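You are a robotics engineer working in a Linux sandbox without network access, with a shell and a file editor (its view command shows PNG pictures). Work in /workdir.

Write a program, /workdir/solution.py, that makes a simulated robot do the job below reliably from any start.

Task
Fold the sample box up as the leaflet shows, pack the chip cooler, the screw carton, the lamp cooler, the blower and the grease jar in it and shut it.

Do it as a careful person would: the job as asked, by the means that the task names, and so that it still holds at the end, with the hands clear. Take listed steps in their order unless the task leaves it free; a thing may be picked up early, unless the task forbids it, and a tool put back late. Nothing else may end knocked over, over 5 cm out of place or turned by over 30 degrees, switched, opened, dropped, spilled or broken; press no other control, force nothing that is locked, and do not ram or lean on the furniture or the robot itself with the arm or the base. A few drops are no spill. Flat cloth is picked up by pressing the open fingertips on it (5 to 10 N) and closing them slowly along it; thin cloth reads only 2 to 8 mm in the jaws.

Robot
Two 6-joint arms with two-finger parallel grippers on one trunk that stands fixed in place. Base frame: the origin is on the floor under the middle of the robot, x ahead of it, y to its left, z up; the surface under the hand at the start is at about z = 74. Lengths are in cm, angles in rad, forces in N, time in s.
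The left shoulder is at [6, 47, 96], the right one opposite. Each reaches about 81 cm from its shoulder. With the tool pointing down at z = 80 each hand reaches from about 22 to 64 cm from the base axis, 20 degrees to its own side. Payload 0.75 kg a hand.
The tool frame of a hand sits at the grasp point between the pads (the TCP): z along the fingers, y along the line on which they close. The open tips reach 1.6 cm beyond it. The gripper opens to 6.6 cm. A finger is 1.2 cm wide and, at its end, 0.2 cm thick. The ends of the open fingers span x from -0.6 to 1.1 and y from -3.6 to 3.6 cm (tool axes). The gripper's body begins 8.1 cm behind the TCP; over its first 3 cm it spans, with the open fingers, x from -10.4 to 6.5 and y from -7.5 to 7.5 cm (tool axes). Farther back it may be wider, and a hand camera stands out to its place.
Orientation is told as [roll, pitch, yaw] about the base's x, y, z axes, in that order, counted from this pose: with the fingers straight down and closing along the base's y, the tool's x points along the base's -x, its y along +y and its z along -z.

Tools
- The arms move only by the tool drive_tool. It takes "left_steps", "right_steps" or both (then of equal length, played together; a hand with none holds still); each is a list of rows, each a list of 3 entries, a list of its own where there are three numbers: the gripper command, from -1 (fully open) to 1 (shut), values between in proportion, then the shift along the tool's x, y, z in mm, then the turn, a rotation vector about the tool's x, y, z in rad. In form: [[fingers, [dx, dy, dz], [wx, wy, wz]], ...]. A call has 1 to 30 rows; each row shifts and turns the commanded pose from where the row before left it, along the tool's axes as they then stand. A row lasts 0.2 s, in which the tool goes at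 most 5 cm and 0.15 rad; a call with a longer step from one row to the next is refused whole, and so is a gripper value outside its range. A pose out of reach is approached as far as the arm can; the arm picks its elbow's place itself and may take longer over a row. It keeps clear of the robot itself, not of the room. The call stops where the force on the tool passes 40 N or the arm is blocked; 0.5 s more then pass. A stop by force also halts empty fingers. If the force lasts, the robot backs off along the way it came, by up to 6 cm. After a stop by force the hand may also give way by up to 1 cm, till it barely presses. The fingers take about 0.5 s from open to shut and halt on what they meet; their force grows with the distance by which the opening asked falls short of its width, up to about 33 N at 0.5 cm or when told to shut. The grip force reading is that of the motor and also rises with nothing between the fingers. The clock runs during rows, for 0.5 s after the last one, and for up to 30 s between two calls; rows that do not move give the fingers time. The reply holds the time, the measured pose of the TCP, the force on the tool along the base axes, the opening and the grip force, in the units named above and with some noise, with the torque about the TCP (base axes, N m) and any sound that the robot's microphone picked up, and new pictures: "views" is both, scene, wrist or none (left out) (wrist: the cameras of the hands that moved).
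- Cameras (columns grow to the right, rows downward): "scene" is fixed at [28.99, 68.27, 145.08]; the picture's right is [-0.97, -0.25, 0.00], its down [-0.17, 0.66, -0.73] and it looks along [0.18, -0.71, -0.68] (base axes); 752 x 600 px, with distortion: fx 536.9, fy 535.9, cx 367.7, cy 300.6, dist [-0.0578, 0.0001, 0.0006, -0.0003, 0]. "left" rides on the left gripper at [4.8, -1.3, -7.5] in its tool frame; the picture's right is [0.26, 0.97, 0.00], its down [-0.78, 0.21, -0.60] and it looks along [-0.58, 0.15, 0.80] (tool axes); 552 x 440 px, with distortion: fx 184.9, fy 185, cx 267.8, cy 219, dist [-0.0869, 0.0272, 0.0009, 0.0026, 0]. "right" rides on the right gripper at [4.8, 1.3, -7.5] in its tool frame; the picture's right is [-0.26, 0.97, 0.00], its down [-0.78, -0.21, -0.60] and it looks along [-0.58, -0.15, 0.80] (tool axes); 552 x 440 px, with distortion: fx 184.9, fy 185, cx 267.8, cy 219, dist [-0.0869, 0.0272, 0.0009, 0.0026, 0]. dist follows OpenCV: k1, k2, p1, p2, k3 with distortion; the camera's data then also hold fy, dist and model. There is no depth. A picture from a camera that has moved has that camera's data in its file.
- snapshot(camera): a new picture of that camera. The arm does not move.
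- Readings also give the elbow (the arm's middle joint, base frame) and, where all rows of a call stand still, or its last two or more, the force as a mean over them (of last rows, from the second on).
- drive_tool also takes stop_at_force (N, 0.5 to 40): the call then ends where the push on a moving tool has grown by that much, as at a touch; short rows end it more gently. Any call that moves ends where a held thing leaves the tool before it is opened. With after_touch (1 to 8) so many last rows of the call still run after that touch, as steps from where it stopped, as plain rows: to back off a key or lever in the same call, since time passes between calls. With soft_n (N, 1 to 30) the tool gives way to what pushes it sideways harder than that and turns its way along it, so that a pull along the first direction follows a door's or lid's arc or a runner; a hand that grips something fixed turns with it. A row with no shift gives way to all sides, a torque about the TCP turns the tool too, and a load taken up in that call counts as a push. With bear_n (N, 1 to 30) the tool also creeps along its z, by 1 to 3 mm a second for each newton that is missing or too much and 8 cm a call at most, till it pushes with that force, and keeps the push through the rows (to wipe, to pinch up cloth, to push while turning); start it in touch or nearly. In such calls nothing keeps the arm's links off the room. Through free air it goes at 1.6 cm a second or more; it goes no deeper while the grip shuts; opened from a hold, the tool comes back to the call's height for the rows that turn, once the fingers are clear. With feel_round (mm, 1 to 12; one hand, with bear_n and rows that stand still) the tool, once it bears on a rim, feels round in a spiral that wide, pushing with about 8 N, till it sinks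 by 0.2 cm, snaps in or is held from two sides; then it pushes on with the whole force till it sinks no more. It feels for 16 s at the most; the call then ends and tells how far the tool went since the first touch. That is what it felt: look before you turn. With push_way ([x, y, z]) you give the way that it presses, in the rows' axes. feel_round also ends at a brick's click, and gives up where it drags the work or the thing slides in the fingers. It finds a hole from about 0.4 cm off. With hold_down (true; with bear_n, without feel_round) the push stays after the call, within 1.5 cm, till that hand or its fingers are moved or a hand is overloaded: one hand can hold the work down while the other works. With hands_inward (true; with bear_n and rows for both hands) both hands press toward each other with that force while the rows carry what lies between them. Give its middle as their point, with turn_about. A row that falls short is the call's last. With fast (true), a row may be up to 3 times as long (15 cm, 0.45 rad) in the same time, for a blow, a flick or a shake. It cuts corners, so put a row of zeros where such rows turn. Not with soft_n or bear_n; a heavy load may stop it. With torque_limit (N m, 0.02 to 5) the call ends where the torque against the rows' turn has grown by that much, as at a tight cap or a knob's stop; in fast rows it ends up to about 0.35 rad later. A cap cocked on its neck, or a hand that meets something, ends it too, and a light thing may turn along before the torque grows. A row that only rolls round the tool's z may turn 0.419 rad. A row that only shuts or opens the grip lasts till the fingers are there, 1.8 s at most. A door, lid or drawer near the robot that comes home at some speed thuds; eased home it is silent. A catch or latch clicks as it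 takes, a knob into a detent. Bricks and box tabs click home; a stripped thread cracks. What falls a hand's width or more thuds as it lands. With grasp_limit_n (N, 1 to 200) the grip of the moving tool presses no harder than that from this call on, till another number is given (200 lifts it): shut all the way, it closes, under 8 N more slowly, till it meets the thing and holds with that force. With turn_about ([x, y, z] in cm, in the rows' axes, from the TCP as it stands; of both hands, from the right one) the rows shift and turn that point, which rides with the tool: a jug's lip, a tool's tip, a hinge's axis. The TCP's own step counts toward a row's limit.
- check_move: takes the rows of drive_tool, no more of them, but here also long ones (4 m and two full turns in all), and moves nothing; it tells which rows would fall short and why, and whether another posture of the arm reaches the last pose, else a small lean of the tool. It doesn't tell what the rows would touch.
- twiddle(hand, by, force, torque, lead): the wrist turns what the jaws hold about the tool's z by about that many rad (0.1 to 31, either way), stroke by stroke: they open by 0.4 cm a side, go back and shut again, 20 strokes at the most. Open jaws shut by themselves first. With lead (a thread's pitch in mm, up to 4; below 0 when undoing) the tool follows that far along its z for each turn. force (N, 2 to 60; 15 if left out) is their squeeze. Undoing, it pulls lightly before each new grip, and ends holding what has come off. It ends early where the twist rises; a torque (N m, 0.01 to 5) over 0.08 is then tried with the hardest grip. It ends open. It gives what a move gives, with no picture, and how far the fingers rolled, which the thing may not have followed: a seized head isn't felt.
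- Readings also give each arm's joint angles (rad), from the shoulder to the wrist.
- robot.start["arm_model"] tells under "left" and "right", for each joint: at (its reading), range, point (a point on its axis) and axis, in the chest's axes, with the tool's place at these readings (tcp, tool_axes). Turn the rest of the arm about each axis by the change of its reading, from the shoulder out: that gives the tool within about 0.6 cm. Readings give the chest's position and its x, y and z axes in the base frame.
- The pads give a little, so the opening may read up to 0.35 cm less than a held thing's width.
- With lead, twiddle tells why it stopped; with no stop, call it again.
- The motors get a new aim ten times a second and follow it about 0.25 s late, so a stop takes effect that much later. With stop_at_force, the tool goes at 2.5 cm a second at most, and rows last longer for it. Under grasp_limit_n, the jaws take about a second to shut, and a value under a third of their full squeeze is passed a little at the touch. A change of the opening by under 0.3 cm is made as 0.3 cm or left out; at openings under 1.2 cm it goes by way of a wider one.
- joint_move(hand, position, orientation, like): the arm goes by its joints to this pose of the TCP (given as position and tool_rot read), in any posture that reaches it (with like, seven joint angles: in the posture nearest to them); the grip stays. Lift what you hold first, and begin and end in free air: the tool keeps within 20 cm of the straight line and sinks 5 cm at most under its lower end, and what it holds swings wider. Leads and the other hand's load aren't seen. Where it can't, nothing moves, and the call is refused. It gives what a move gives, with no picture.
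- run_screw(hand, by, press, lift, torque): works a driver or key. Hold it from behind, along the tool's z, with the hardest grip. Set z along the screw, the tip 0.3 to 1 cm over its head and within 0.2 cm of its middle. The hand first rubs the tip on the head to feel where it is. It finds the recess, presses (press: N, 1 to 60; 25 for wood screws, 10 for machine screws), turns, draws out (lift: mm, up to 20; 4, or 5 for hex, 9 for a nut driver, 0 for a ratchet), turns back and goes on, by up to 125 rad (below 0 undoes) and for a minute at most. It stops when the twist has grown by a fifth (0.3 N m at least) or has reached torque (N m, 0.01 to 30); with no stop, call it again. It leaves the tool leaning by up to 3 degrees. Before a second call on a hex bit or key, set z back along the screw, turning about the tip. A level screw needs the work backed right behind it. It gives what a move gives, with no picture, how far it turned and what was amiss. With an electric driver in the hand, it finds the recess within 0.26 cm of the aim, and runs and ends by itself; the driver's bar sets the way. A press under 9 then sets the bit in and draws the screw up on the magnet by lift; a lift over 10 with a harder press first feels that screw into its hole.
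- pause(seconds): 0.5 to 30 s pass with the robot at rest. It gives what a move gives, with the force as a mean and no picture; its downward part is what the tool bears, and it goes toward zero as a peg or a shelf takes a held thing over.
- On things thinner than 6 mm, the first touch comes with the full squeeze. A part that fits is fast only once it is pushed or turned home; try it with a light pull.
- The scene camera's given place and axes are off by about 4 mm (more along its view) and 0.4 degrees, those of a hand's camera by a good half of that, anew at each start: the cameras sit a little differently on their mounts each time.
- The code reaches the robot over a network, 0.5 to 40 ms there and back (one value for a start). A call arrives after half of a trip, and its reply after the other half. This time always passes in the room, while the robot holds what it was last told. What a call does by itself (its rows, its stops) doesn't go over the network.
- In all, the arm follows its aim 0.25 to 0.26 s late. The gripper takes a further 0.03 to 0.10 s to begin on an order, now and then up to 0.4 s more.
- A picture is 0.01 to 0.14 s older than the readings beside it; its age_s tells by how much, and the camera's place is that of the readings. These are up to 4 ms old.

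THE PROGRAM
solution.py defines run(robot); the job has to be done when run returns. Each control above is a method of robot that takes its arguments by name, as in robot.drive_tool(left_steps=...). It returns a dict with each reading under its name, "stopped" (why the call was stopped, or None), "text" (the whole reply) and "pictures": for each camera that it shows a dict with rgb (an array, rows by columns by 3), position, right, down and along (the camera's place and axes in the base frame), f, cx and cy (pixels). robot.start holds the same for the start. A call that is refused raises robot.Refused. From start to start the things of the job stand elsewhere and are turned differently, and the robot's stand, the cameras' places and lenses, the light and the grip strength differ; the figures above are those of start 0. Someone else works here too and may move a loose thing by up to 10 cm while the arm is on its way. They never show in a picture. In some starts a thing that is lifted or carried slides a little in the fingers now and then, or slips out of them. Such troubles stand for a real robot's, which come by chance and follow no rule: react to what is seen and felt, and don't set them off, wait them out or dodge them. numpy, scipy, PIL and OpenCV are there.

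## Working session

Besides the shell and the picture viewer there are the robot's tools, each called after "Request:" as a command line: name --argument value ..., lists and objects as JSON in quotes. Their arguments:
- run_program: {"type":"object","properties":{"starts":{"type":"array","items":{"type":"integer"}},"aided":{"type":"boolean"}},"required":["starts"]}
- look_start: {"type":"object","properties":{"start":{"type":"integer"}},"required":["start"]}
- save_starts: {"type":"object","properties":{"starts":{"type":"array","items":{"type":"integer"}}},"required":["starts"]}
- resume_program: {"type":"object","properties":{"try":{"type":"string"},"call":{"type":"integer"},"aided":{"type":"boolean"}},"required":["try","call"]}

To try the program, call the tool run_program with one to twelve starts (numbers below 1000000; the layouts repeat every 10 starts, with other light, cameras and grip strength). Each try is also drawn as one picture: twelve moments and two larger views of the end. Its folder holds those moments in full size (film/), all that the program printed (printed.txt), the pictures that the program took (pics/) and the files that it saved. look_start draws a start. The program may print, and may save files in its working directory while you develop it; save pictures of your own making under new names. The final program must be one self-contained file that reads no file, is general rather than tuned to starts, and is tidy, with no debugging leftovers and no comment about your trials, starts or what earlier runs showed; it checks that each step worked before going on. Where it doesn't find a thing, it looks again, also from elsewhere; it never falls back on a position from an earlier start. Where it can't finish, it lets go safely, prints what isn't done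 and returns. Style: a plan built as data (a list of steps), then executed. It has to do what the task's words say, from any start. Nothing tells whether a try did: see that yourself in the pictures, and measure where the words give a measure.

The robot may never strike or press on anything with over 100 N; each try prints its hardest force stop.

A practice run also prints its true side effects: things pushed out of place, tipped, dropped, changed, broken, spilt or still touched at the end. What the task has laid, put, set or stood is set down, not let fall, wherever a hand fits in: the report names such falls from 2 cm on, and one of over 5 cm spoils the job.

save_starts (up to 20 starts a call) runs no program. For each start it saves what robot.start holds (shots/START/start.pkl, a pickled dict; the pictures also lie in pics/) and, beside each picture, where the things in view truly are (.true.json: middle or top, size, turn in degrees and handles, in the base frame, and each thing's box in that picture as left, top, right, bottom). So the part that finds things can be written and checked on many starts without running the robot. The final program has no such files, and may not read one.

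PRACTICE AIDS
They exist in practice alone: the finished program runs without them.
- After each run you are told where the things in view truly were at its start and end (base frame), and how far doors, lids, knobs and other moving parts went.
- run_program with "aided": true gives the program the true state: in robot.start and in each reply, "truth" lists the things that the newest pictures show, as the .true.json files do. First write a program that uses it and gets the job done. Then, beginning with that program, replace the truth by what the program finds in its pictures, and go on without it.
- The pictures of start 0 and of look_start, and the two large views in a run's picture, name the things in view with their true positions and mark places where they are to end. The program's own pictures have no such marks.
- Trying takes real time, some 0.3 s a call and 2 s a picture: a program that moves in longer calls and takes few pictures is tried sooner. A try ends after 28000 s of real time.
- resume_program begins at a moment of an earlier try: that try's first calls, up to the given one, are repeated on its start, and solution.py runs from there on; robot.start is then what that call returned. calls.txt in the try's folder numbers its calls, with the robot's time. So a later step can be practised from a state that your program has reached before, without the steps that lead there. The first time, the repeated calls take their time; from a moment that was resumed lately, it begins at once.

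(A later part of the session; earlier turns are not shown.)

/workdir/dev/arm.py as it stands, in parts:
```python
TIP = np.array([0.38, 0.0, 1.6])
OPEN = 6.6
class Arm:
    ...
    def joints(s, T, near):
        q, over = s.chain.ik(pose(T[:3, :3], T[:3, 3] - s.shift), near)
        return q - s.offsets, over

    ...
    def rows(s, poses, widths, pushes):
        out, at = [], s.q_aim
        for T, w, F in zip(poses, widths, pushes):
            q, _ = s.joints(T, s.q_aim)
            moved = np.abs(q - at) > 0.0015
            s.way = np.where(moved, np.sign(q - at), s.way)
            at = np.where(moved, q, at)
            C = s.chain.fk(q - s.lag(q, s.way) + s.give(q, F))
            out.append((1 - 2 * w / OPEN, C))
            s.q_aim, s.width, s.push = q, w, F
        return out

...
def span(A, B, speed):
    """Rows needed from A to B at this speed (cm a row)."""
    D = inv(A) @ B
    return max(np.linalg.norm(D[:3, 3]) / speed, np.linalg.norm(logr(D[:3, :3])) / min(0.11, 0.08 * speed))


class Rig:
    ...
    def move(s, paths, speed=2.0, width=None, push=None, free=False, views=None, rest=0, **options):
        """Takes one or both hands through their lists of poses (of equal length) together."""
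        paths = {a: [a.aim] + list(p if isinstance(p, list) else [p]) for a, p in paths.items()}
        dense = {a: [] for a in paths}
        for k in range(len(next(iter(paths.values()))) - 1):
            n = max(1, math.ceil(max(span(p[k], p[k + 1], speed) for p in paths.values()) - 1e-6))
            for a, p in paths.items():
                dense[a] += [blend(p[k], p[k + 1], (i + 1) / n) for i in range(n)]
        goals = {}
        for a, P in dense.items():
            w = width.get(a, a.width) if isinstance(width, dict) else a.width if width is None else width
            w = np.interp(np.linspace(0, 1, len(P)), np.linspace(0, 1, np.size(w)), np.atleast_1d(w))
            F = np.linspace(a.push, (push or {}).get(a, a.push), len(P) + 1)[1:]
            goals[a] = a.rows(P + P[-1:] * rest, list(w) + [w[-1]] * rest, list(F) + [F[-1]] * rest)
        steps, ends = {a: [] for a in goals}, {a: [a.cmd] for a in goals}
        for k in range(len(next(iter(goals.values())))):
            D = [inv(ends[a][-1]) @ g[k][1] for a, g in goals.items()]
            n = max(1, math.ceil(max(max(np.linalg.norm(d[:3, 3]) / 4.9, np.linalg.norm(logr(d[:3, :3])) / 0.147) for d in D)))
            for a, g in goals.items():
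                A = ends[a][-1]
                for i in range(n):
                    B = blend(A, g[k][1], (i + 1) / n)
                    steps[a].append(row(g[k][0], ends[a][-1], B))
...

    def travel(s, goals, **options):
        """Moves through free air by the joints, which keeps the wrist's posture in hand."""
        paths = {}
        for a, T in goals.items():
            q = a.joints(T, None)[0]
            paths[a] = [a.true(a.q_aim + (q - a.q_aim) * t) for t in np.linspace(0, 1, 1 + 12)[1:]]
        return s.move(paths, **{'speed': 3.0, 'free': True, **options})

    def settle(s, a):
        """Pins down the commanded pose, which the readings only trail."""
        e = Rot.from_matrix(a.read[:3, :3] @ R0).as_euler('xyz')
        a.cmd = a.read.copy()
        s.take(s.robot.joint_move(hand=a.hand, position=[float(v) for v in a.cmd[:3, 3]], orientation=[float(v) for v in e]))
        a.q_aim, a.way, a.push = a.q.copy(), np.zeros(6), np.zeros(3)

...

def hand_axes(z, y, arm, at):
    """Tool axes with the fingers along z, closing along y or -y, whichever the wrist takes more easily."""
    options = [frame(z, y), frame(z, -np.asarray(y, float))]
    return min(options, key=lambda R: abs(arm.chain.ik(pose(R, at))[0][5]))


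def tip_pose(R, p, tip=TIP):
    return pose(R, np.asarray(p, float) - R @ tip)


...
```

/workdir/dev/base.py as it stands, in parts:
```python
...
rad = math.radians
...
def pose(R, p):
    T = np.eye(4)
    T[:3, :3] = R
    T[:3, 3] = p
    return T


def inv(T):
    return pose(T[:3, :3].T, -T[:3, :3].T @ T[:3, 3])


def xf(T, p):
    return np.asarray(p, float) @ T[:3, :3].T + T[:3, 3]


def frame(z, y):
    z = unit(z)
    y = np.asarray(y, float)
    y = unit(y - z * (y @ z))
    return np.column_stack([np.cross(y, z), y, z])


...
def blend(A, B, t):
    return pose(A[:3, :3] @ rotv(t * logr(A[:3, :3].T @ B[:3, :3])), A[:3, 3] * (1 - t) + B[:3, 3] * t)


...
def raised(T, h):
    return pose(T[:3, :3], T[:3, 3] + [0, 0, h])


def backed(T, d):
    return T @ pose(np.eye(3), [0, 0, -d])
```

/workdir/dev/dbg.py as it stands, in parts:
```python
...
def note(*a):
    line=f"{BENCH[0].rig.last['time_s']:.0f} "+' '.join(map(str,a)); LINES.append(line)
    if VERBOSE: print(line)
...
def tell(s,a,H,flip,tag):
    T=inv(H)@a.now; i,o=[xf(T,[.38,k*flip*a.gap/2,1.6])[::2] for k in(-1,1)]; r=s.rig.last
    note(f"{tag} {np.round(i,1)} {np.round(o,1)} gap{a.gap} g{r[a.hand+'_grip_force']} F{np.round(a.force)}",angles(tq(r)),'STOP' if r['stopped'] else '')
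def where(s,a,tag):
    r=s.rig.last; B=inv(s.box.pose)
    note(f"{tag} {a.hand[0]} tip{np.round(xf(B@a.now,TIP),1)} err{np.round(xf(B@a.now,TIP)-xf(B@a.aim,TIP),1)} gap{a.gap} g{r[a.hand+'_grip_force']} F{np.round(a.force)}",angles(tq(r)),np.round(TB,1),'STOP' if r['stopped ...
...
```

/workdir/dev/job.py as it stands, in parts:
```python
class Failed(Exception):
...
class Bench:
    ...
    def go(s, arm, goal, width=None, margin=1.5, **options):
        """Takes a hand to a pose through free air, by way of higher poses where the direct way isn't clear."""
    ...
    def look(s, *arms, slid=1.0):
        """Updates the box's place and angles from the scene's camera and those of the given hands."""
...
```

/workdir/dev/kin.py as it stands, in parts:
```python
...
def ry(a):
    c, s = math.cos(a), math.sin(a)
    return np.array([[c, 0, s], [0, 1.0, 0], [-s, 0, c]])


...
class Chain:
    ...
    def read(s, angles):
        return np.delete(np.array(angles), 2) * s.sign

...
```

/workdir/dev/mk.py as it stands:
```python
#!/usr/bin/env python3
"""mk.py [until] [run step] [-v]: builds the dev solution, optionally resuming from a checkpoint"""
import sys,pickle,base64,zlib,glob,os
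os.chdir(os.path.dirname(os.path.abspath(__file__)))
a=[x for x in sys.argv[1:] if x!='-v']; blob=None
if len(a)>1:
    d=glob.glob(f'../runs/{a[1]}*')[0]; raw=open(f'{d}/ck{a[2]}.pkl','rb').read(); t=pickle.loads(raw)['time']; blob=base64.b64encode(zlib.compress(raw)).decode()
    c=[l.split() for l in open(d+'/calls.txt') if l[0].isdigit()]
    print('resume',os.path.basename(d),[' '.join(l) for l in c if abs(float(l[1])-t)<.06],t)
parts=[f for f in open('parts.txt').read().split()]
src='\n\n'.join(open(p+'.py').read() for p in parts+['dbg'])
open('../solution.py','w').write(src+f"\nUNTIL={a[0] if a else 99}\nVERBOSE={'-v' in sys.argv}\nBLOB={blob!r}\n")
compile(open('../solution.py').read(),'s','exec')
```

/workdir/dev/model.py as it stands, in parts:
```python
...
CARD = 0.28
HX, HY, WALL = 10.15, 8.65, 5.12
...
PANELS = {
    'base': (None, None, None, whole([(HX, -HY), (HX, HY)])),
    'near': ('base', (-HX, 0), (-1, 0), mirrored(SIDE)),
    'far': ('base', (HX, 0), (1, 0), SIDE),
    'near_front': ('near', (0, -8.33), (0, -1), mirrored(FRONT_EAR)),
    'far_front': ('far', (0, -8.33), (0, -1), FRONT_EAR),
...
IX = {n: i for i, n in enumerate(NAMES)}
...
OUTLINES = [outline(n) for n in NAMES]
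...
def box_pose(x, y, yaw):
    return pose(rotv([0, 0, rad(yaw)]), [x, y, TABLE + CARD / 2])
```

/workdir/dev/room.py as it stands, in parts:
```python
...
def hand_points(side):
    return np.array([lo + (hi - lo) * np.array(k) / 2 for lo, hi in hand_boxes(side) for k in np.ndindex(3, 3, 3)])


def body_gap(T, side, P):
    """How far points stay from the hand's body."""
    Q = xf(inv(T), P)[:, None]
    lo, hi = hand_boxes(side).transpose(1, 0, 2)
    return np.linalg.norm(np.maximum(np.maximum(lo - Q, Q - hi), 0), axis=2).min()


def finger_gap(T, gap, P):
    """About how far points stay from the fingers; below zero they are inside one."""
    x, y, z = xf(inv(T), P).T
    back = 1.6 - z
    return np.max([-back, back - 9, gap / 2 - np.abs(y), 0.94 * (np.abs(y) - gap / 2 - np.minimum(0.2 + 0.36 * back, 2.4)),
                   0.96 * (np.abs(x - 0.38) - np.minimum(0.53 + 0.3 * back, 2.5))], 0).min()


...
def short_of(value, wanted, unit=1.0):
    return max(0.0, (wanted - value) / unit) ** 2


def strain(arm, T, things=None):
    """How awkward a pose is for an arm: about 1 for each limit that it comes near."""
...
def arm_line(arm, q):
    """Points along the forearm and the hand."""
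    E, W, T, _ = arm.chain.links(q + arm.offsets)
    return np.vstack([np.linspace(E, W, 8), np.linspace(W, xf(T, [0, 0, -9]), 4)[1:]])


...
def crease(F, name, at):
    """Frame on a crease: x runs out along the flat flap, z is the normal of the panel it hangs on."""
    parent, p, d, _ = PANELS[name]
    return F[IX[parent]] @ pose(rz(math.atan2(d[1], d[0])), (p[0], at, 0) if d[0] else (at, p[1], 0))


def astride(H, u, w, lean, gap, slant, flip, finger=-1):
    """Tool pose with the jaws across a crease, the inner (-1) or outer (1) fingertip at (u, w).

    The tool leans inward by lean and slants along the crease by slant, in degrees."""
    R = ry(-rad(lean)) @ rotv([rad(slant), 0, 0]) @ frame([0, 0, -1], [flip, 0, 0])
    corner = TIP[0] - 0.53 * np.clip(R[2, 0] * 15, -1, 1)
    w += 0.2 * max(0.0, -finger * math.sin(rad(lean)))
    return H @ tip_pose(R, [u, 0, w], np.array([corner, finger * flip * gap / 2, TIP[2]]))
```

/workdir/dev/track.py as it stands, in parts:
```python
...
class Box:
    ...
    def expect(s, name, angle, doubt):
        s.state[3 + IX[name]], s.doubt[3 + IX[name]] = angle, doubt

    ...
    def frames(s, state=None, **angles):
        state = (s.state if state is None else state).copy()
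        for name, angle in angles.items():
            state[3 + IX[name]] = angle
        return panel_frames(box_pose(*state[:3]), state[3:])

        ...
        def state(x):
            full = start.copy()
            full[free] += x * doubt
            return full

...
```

```bash
cd /workdir; head -12 runs/026_start1/notes.txt
```

```text
0 == 0 survey
107 survey [8, 8] True
107 == 1 fold_flap tuck 50
107 stance tuck 0.0 1 0.0
110 look#0 376 0.89 [41.7  3.9 13.1]  | d[-0.3  0.   0.1] 
117 lift [-1.8  0.1] [3.8 1.6] gap5.83 g12.2 F[-6. 14. 22.] T25 
118 lift [-1.7  0.2] [3.2 2.6] gap5.49 g9.6 F[-5. 16. 22.] T40 
121 over 98 u-1.9 want gap 3.24 [-1.7  0.2] [0.8 1.6] gap2.83 g0.0 F[-6. 16. 23.] T16 
125 look#1 381 0.90 [41.7  4.1 13.2] T18 | d[-0.3  0.1  0.2] T16
131 lift [-1.7  0.1] [3.4 1.4] gap5.24 g12.0 F[-6. 13. 24.] T41 
135 look#2 371 0.90 [42.   3.  13.3] T18 | d[-0.4  0.1  0.3] T17
142 lift [-1.8  0.1] [3.3 1.4] gap5.34 g10.0 F[-6. 14. 24.] T42 
```

```bash
cd /workdir/dev; python3 - <<'EOF'
s=open('arm.py').read()
a=s.index("        paths = {a: [a.aim] + list(p"); b=s.index("        steps, ends = ")
s=s[:a]+'''        paths = {a: [a.aim] + list(p if isinstance(p, list) else [p]) for a, p in paths.items()}
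        count, times = len(next(iter(paths.values()))), []
        for k in range(count - 1):
            n = max(1, math.ceil(max(span(p[k], p[k + 1], speed) for p in paths.values()) - 1e-6))
            times += [(k, (i + 1) / n) for i in range(n)]
        goals, shares = {}, np.minimum(1, np.arange(1, len(times) + rest + 1) / len(times))
        times += times[-1:] * rest
        for a, p in paths.items():
            w = [a.width] + list(width) if np.ndim(width) else [a.width if width is None else width] * count
            F = np.asarray((push or {}).get(a, a.push), float)
            goals[a] = a.rows([blend(p[k], p[k + 1], t) for k, t in times], [w[k] + t * (w[k + 1] - w[k]) for k, t in times],
                              [a.push + t * (F - a.push) for t in shares])
'''+s[b:]
a=s.index("    def travel("); b=s.index("    def settle(")
s=s[:a]+s[b:]
s=s.replace("out.append((1 - 2 * w / OPEN, C))","out.append((float(np.clip(1 - 2 * w / OPEN, -1, 1)), C))")
a=s.index("def hand_axes("); b=s.index("def tip_pose(")
s=s[:a]+s[b:]
open('arm.py','w').write(s)
EOF
cat > fold.py <<'EOF'
# flap: (its width, the stretch of its crease where the free edge runs straight)
FLAPS = {'near': (WALL, -6.5, 6.5), 'far': (WALL, -6.5, 6.5), 'near_wing': (4.32, 20.0, 26.5), 'far_wing': (4.32, 20.0, 26.5),
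         'tuck': (4.3, -6.5, 6.5), 'inner': (4.98, -2.5, 2.5)}
FLIPS = (1, -1)
LEAN = 40
FLOOR = CARD / 2


def gap_for(width, angle, u, lean):
    """The opening at which jaws astride a crease hold its flap at this angle."""
    a, p = rad(angle), rad(lean)
    along, normal, closing = np.array([[math.cos(a), math.sin(a)], [math.sin(a), -math.cos(a)], [math.cos(p), math.sin(p)]])
    tip = np.array([u, FLOOR + 0.2 * max(0.0, closing[1])])
    if angle < 90 + lean:
        return (width * along + CARD / 2 * normal - tip) @ closing
    return (CARD / 2 - tip @ normal) / (closing @ normal)


def bend_for(rest):
    """How far a crease has to be bent so that it springs back to this angle."""
    return 15 + rest / 0.6


def rest_after(bend):
    return 0.6 * (bend - 15)


class Folder(Bench):
    """Folds the flaps that one hand can manage, and moves the box to where that hand works well."""

    def stance(s, arm, name, stations):
        """Where along a crease, and which way round, the jaws best go through these (u, lean, gap) stations."""
        F, (_, lo, hi), things = s.box.frames(), FLAPS[name], s.things([name])

        def cost(at, flip):
            H = crease(F, name, at)
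            return sum(strain(arm, astride(H, u, 0.1, lean, gap, flip), things) for u, lean, gap in stations) + \
                0.01 * (at - (lo + hi) / 2) ** 2 + 0.05 * abs(arm.joints(astride(H, 0, 0, 0, OPEN, flip), None)[0][5] - arm.q[5])
        at, flip = min(((at, flip) for at in np.linspace(lo, hi, 7) for flip in FLIPS), key=lambda c: cost(*c))
        note('stance', name, round(at, 1), flip, round(cost(at, flip), 1))
        return at, flip

    def fold_flap(s, name, rest, place=None):
        """Bends a flap up, stroke by stroke, until it stays at the wanted angle."""
        arm, extra, reached, stance = s.left, 0, 0, None
        for stroke in range(16):
            if place and np.abs(s.box.state[:3] - place).max() > 4 and s.carry(place):
                stance = None
            stance = stance or s.stance(arm, name, [(-1.5, -2.5, OPEN), (-1.5, 30, 5), (-4.2, LEAN, 1.5)][:2 + (rest > 30)])
            s.go(arm, astride(crease(s.box.frames(), name, stance[0]), -3, 9, 0, OPEN, stance[1]), width=OPEN, rest=1)
            s.look(arm)
            angle, H = max(0.0, s.box[name]), crease(s.box.frames(), name, stance[0])
            if angle > rest - 3:
                return
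            extra += (rest - angle) / 0.6 * (reached >= bend_for(rest))
            if angle < 26:
                reached = s.lift_stroke(arm, name, H, stance[1], angle)
            else:
                reached = s.over_stroke(arm, name, H, stance[1], angle, min(bend_for(rest) + extra, 172))
            s.let_go(arm, H, stance[1])
            s.box.expect(name, max(angle, rest_after(reached)), 5 if reached < 25 else 15)
        raise Failed(f'the {name} flap does not stay up')

    def pin(s, arm, H, flip, u, force):
        """Sets the open jaws down astride a flap and presses the card on the table inside its crease."""
        s.rig.move({arm: astride(H, u, 1.0, -2.5, OPEN, flip)}, free=True)
        s.rig.move({arm: astride(H, u, FLOOR, -2.5, OPEN, flip)}, speed=0.4)
        return not s.rig.move({arm: astride(H, u, 0.1, -2.5, OPEN, flip)}, push={arm: [0, 0, -force]})['stopped']

    def lift_stroke(s, arm, name, H, flip, angle):
        """The outer finger takes a flat flap's edge up by friction as the hand leans; returns the bend reached."""
        width, reached = FLAPS[name][0], angle
        edge = gap_for(width, angle, 0, 0)
        u = -0.3 if name == 'inner' else max(edge + 0.4 - OPEN, -1.9)
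        if not s.pin(arm, H, flip, u, 19 if angle < 4 else 16):
            return reached
        s.rig.move({arm: astride(H, u, 0.1, -2.5, edge - u, flip)}, width=0, grasp_limit_n=12 if angle < 4 else 8, rest=4)
        for lean in (16, 25, 34):
            r = s.rig.move({arm: astride(H, u, 0.1, lean, arm.gap - 0.1, flip)}, speed=1.2, push={arm: [0, 0, -17 if lean < 20 else -14]})
            tell(s, arm, H, flip, 'lift')
            if r['stopped'] or arm.gap < gap_for(width, angle + 1.5 * lean, u, lean) - 0.9:
                return max(reached, 20)
            reached = angle + 1.4 * lean
        return reached

    def over_stroke(s, arm, name, H, flip, angle, bend):
        """The closing jaws take a raised flap on over the pinning fingertip; returns the bend reached."""
        width = FLAPS[name][0]
        u = max(gap_for(width, angle, 0, 0) + 0.4 - OPEN, -4.4)
        bend = min(bend, np.interp(-u, [2.6, 3.8], [125, 172]))
        if not s.pin(arm, H, flip, u, 14):
            return angle
        angles = np.linspace(angle, bend, 2 + int((bend - angle) / 7))[1:]
        leans = np.clip(angles - max(angle, 56) - 4, -2.5, LEAN)
        gaps = [min(OPEN, gap_for(width, a, u, p)) for a, p in zip(angles, leans)]
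        r = s.rig.move({arm: [astride(H, u, 0.1, p, g, flip) for p, g in zip(leans, gaps)]}, width=gaps, speed=1.6, grasp_limit_n=200, rest=1)
        tell(s, arm, H, flip, f'over {bend:.0f} u{u:.1f} want gap {gaps[-1]:.2f}')
        return (angle + bend) / 2 if r['stopped'] else bend

    def let_go(s, arm, H, flip):
        """Takes the press off, opens the jaws about the inner fingertip and rights the hand."""
        T = inv(H) @ arm.now
        u, lean = xf(T, [TIP[0], -flip * arm.gap / 2, TIP[2]])[0], math.degrees(math.atan2(T[0, 2], -T[2, 2]))
        s.rig.move({arm: astride(H, u, 0.1, lean, arm.gap, flip)}, push={arm: [0, 0, -7]})
        arm.width, gaps = arm.gap, list(np.linspace(arm.gap, OPEN, 3)[1:])
        s.rig.move({arm: [astride(H, u, 0.1, lean, g, flip) for g in gaps]}, width=gaps, grasp_limit_n=200, push={arm: [0, 0, 0]})
        s.rig.move({arm: [backed(arm.aim, 2), astride(H, u, 8, 0, OPEN, flip)]}, speed=2.5)

    def carry(s, place):
        """Takes the box by a standing flap and draws it over the table to a place; False if no flap stands."""
        arm, handles = s.left, [n for n in FLAPS if s.box[n] > 24 and n != 'inner']

        def grip(name, at, flip):
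            a, lean = rad(s.box[name]), np.clip(s.box[name] - 90, -25, 5)
            R = ry(-rad(lean)) @ frame([0, 0, -1], [flip, 0, 0])
            return crease(s.box.frames(), name, at) @ tip_pose(R, 1.8 * np.array([math.cos(rad(90 + lean)), 0, math.sin(rad(90 + lean))]))

        def cost(option):
            T = grip(*option)
            return strain(arm, T) + strain(arm, box_pose(*place) @ inv(s.box.pose) @ T) + 0.002 * (option[1] - np.mean(FLAPS[option[0]][1:])) ** 2
        for attempt in range(3 if handles else 0):
            if np.abs(s.box.state[:3] - place).max() < 1.5:
                return True
            best = min([(n, at, flip) for n in handles for at in np.linspace(*FLAPS[n][1:], 5) for flip in FLIPS], key=cost)
            s.go(arm, backed(grip(*best), 7), width=OPEN, rest=1)
            s.look(arm)
            shift, T = box_pose(*place) @ inv(s.box.pose), grip(*best)
            note('carry', best, round(cost(best), 1))
            s.rig.move({arm: T}, speed=1.5)
            s.rig.move({arm: [T] * 6}, width=np.linspace(5.5, 0, 6), grasp_limit_n=200, rest=1)
            s.rig.move({arm: [raised(T, 0.5), raised(shift @ T, 0.5), shift @ T]}, speed=2.0, rest=1)
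            s.rig.move({arm: shift @ T}, width=OPEN, rest=1)
            s.rig.move({arm: backed(shift @ T, 7)}, rest=1)
            s.box.state[:3] = place
            s.box.expect(best[0], max(s.box[best[0]], rest_after(65)), 8)
            s.look(arm, slid=2.0)
        return bool(handles) and np.abs(s.box.state[:3] - place).max() < 3

    def move_box(s, place):
        if not s.carry(place):
            raise Failed('the box could not be moved to where the hands reach it')
EOF
python3 - <<'EOF'
s=open('room.py').read()
a=s.index("def astride(")
s=s[:a]+'''def astride(H, u, w, lean, gap, flip, finger=-1):
    """Tool pose with the jaws across a crease, leaning inward, the inner (-1) or outer (1) fingertip at (u, w)."""
    R = ry(-rad(lean)) @ frame([0, 0, -1], [flip, 0, 0])
    w += 0.2 * max(0.0, -finger * math.sin(rad(lean)))
    return H @ tip_pose(R, [u, 0, w], TIP + [0, finger * flip * gap / 2, 0])
'''
open('room.py','w').write(s)
EOF
cat > walls.py <<'EOF'
class Builder(Folder):
    """The folds for which one hand holds the box down while the other works."""

    def slants(s, arm, at, tilts):
        """Ways of pointing a hand at a place, from about the side of its shoulder."""
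        azimuth = math.degrees(math.atan2(*(at - arm.chain.S)[1::-1]))
        return [frame(lean(azimuth + turn, tilt), lean(azimuth + turn + roll, 90))
                for tilt in tilts for turn in (-50, -25, 0, 25, 50) for roll in (0, 45, 90, 135, 180, 225, 270, 315)]

    def hold(s, arm, y, work):
        """Presses the box's floor on the table with shut fingertips, clear of the other hand's poses."""
        other, things = s.other(arm), s.things(['base'])
        swept = np.vstack([np.vstack([xf(T, hand_points(other.side)), arm_line(other, other.joints(T, None)[0])]) for T in work])

        def cost(T):
            return strain(arm, T, things) + short_of(body_gap(T, arm.side, swept), 6, 1.5) + short_of(finger_gap(T, 0, things), 1.5, 0.7) + \
                short_of(cdist(arm_line(arm, arm.joints(T, None)[0]), swept).min(), 10, 2) + 3 * (1 + T[2, 2])
        spots = xf(s.box.pose, [[x, y, FLOOR] for x in (-2, 1)])
        T = min((tip_pose(R, p) for p in spots for R in s.slants(arm, p, (10, 22, 34))), key=cost)
        note('hold', arm.hand, round(cost(T), 1), 'tilt', round(math.degrees(math.acos(-T[2, 2]))))
        T = inv(s.box.pose) @ T
        s.go(arm, raised(s.box.pose @ T, 8), width=0, rest=1)
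        s.look(arm)
        T = s.box.pose @ T
        T = raised(T, 0.5 * abs(T[2, 0]) + 0.2 * abs(T[2, 1]))
        s.rig.move({arm: raised(T, 1.0)}, free=True)
        s.rig.move({arm: T}, speed=0.4)
        s.rig.move({arm: [T] * 3}, push={arm: [0, 0, -16]})
        where(s, arm, 'held')

    def unhold(s, arm):
        s.rig.move({arm: [arm.aim] * 2}, push={arm: [0, 0, 0]})
        s.rig.move({arm: raised(arm.aim, 8)})

    def ear_sweep(s, name, R, first, last):
        """Tool poses that take a fingertip round with an ear's outer face."""
        spot = np.sign(np.mean(OUTLINES[IX[name]], 0)) * [HX + 3.2, 12.7]
        return [tip_pose(R, xf(s.box.frames(**{name: a})[IX[name]], [*spot, -0.8])) for a in np.linspace(first, last, 2 + int(abs(last - first) / 20))]

    def fold_ears(s, end, rest):
        """Turns in the two ears at one end of the box."""
        arm, names, ways = s.right if end == 'front' else s.left, ['far_' + end, 'near_' + end], {}
        inward = s.box.pose[:3, 1] * (1 if end == 'front' else -1)
        for name in names:
            things, spots = s.things([name]), [T[:3, 3] for T in s.ear_sweep(name, np.eye(3), -15, 130)[::2]]

            def cost(R):
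                poses = [tip_pose(R, p + TIP) for p in spots]
                return sum(strain(arm, T, things) + short_of(finger_gap(T, 0, things), 1.0, 0.5) for T in poses) + \
                    strain(arm, backed(poses[0], 7)) + 6 * abs(R[:, 2] @ s.box.pose[:3, 0]) + 2 * short_of(R[:, 2] @ inward, 0.55, 0.3)
            ways[name] = min(s.slants(arm, spots[1], (25, 35, 45)), key=cost)
            note('ear', name, round(cost(ways[name]), 1), np.round(s.box.pose[:3, :3].T @ ways[name], 1).T.tolist())
        s.hold(s.other(arm), 5.0 if end == 'front' else -5.0, [T for n in names for T in s.ear_sweep(n, ways[n], -15, 130)[::2]])
        for name in names:
            bend = bend_for(rest) - 5
            for attempt in range(4):
                path = s.ear_sweep(name, ways[name], s.box[name] - 18, bend)
                s.go(arm, backed(path[0], 6), width=0)
                s.rig.move({arm: path}, speed=1.2)
                where(s, arm, name)
                back = s.ear_sweep(name, ways[name], bend, rest - 20)
                s.rig.move({arm: back + [raised(back[-1], 7)]}, speed=2.5, rest=1)
                s.box.expect(name, rest, 20)
                s.box.expect(PANELS[name][0], s.box[PANELS[name][0]], 4)
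                s.look(arm, slid=0.5)
                if s.box[name] > rest - 10:
                    break
                bend = min(bend + 12, 155)
            else:
                raise Failed(f'the {name} ear does not stay in')
        s.unhold(s.other(arm))

    def pinch_path(s, at, flip):
        """Tool poses that hold the inner wall by its faces and so stand the front wall up."""
        path = []
        for t in np.linspace(0, 1, 7):
            front, lean = s.box['front'] + t * (90 - s.box['front']), -35 + 30 * t
            F = s.box.frames(front=front, rim=(90 + lean - front) / 2 * t)
            H = crease(F, 'front', at)
            apex = xf(inv(H), crease(F, 'inner', at)[:3, 3])
            R = ry(-rad(lean)) @ frame([0, 0, -1], [flip, 0, 0])
            path.append(H @ tip_pose(R, apex - 2.8 * R[:, 2]))
        return path

    def roll_path(s, at, flip, front):
        """Poses and openings that push the front wall upright with one finger and roll the inner wall over with the other."""
        H = crease(s.box.frames(), 'front', at)
        stations = [(4.4 * math.cos(rad(a)) + 0.3, 4.4 * math.sin(rad(a)) - 0.4, -42, 0) for a in np.linspace(front - 18, 85, 5)]
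        stations += [(0.15, 4.0, -42, 0), (0.15, 4.0, -42, 2.0), (0.15, 4.0, -38, 3.6), (0.15, 3.8, -28, 4.6), (0.15, 3.4, -18, 4.8),
                     (0.15, 2.8, -10, 4.4), (0.15, 2.2, -6, 3.4), (0.15, 1.8, -4, 2.2), (0.15, 1.6, -2, 1.0)]
        return [astride(H, u, w, lean, gap, flip, 1) for u, w, lean, gap in stations], [p[3] for p in stations]

    def roll_front(s):
        """Stands the front wall up and rolls the inner wall over the ears until its tabs click home."""
        arm, things = s.right, s.things(['front', 'rim', 'inner'])

        def cost(option):
            return sum(strain(arm, T, things) for T in s.pinch_path(*option)[::3] + s.roll_path(*option, 45)[0][::3]) + 0.02 * option[0] ** 2
        option = min([(at, flip) for at in (-4, -2, 0, 2) for flip in FLIPS], key=cost)
        note('front', option, round(cost(option), 1))
        s.hold(s.left, 5.5, s.pinch_path(*option)[::3] + s.roll_path(*option, 45)[0][::3])
        s.go(arm, backed(s.pinch_path(*option)[0], 7), width=5.6, rest=1)
        s.look(arm, slid=0.5)
        path = s.pinch_path(*option)
        s.rig.move({arm: path[0]}, speed=1.2)
        where(s, arm, 'open')
        s.rig.move({arm: path[:1] * 6}, width=np.linspace(4.5, 0, 6), grasp_limit_n=200)
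        where(s, arm, 'pinched')
        s.rig.move({arm: path}, speed=1.0)
        where(s, arm, 'up')
        s.rig.move({arm: path[4]}, speed=1.5)
        s.rig.move({arm: path[4]}, width=OPEN, rest=1)
        s.rig.move({arm: backed(path[4], 8)}, rest=1)
        for name, angle in (('front', 45), ('rim', 0), ('inner', 20)):
            s.box.expect(name, angle, 12)
        s.look(arm, slid=0.5)
        path, gaps = s.roll_path(*option, s.box['front'])
        s.go(arm, backed(path[0], 5), width=0)
        s.rig.move({arm: path[:6]}, width=gaps[:6], speed=1.0)
        where(s, arm, 'upright')
        for T, g in zip(path[6:], gaps[6:]):
            s.rig.move({arm: T}, width=[g], speed=1.0, views='both' if g in (4.6, 3.4) else None)
            where(s, arm, 'roll')
        s.rig.move({arm: path[-1]}, width=0, rest=2)
        where(s, arm, 'shut')
        s.rig.move({arm: path[-1]}, width=4, rest=2)
        s.rig.move({arm: backed(path[-1], 8)}, rest=1)
        for name in ('front', 'rim', 'inner'):
            s.box.expect(name, 90, 3)
        s.look(arm, slid=0.5)
        s.unhold(s.left)
EOF
cat > plan.py <<'EOF'
class Job(Builder):
    pass


SIDES, ENDS, WINGS = (42, 20, 3), (42, 7, -15), (43, 11, 8)
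PLAN = [
    ('survey',),
    ('fold_flap', 'tuck', 28),
    ('move_box', SIDES),
    ('fold_flap', 'near', 86, SIDES),
    ('fold_flap', 'far', 86, SIDES),
    ('fold_flap', 'inner', 22, SIDES),
    ('move_box', ENDS),
    ('fold_ears', 'front', 70),
    ('fold_ears', 'back', 70),
    ('roll_front',),
    ('move_box', WINGS),
    ('fold_flap', 'near_wing', 91, WINGS),
    ('fold_flap', 'far_wing', 91, WINGS),
]
EOF
echo base kin cam model arm see track room job fold walls plan > parts.txt; ./mk.py 7 026 1 -v
```

```text
resume 026_start1 ['41 107.1 s drive_tool', '42 107.1 s snapshot'] 107.1
```

```bash
cd /workdir/dev; ls -la; cat parts.txt; wc -l *.py; cat mk.py
```

```text
total 116
drwxr-xr-x 3 agent agent 4096 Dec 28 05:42 .
drwxr-xr-x 7 agent agent 4096 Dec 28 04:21 ..
-rw-r--r-- 1 agent agent  465 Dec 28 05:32 an13.py
-rw-r--r-- 1 agent agent  582 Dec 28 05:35 an14.py
-rw-r--r-- 1 agent agent 6617 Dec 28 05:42 arm.py
-rw-r--r-- 1 agent agent 1570 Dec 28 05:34 base.py
-rw-r--r-- 1 agent agent 1200 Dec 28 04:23 cam.py
-rw-r--r-- 1 agent agent 3710 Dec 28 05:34 dbg.py
-rw-r--r-- 1 agent agent 7966 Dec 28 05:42 fold.py
-rw-r--r-- 1 agent agent 5738 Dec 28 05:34 job.py
-rw-r--r-- 1 agent agent 2546 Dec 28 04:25 kin.py
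-rwxr-xr-x 1 agent agent  876 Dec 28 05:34 mk.py
-rw-r--r-- 1 agent agent 3853 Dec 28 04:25 model.py
-rw-r--r-- 1 agent agent  535 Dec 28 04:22 mont.py
-rw-r--r-- 1 agent agent 1711 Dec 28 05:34 off.py
drwxr-xr-x 2 agent agent 4096 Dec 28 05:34 old
-rw-r--r-- 1 agent agent   58 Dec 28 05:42 parts.txt
-rw-r--r-- 1 agent agent  507 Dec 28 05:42 plan.py
-rw-r--r-- 1 agent agent 4187 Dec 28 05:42 room.py
-rw-r--r-- 1 agent agent 6951 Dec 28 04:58 see.py
-rw-r--r-- 1 agent agent 6817 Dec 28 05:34 track.py
-rw-r--r-- 1 agent agent 7463 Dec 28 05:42 walls.py
base kin cam model arm see track room job fold walls plan
    9 an13.py
   13 an14.py
  157 arm.py
   76 base.py
   29 cam.py
   60 dbg.py
  141 fold.py
  111 job.py
   63 kin.py
   13 mk.py
   96 model.py
   13 mont.py
   29 off.py
   20 plan.py
   98 room.py
  150 see.py
  154 track.py
  131 walls.py
 1363 total
#!/usr/bin/env python3
"""mk.py [until] [run step] [-v]: builds the dev solution, optionally resuming from a checkpoint"""
import sys,pickle,base64,zlib,glob,os
os.chdir(os.path.dirname(os.path.abspath(__file__)))
a=[x for x in sys.argv[1:] if x!='-v']; blob=None
if len(a)>1:
    d=glob.glob(f'../runs/{a[1]}*')[0]; raw=open(f'{d}/ck{a[2]}.pkl','rb').read(); t=pickle.loads(raw)['time']; blob=base64.b64encode(zlib.compress(raw)).decode()
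    c=[l.split() for l in open(d+'/calls.txt') if l[0].isdigit()]
    print('resume',os.path.basename(d),[' '.join(l) for l in c if abs(float(l[1])-t)<.06],t)
parts=[f for f in open('parts.txt').read().split()]
src='\n\n'.join(open(p+'.py').read() for p in parts+['dbg'])
open('../solution.py','w').write(src+f"\nUNTIL={a[0] if a else 99}\nVERBOSE={'-v' in sys.argv}\nBLOB={blob!r}\n")
compile(open('../solution.py').read(),'s','exec')
```

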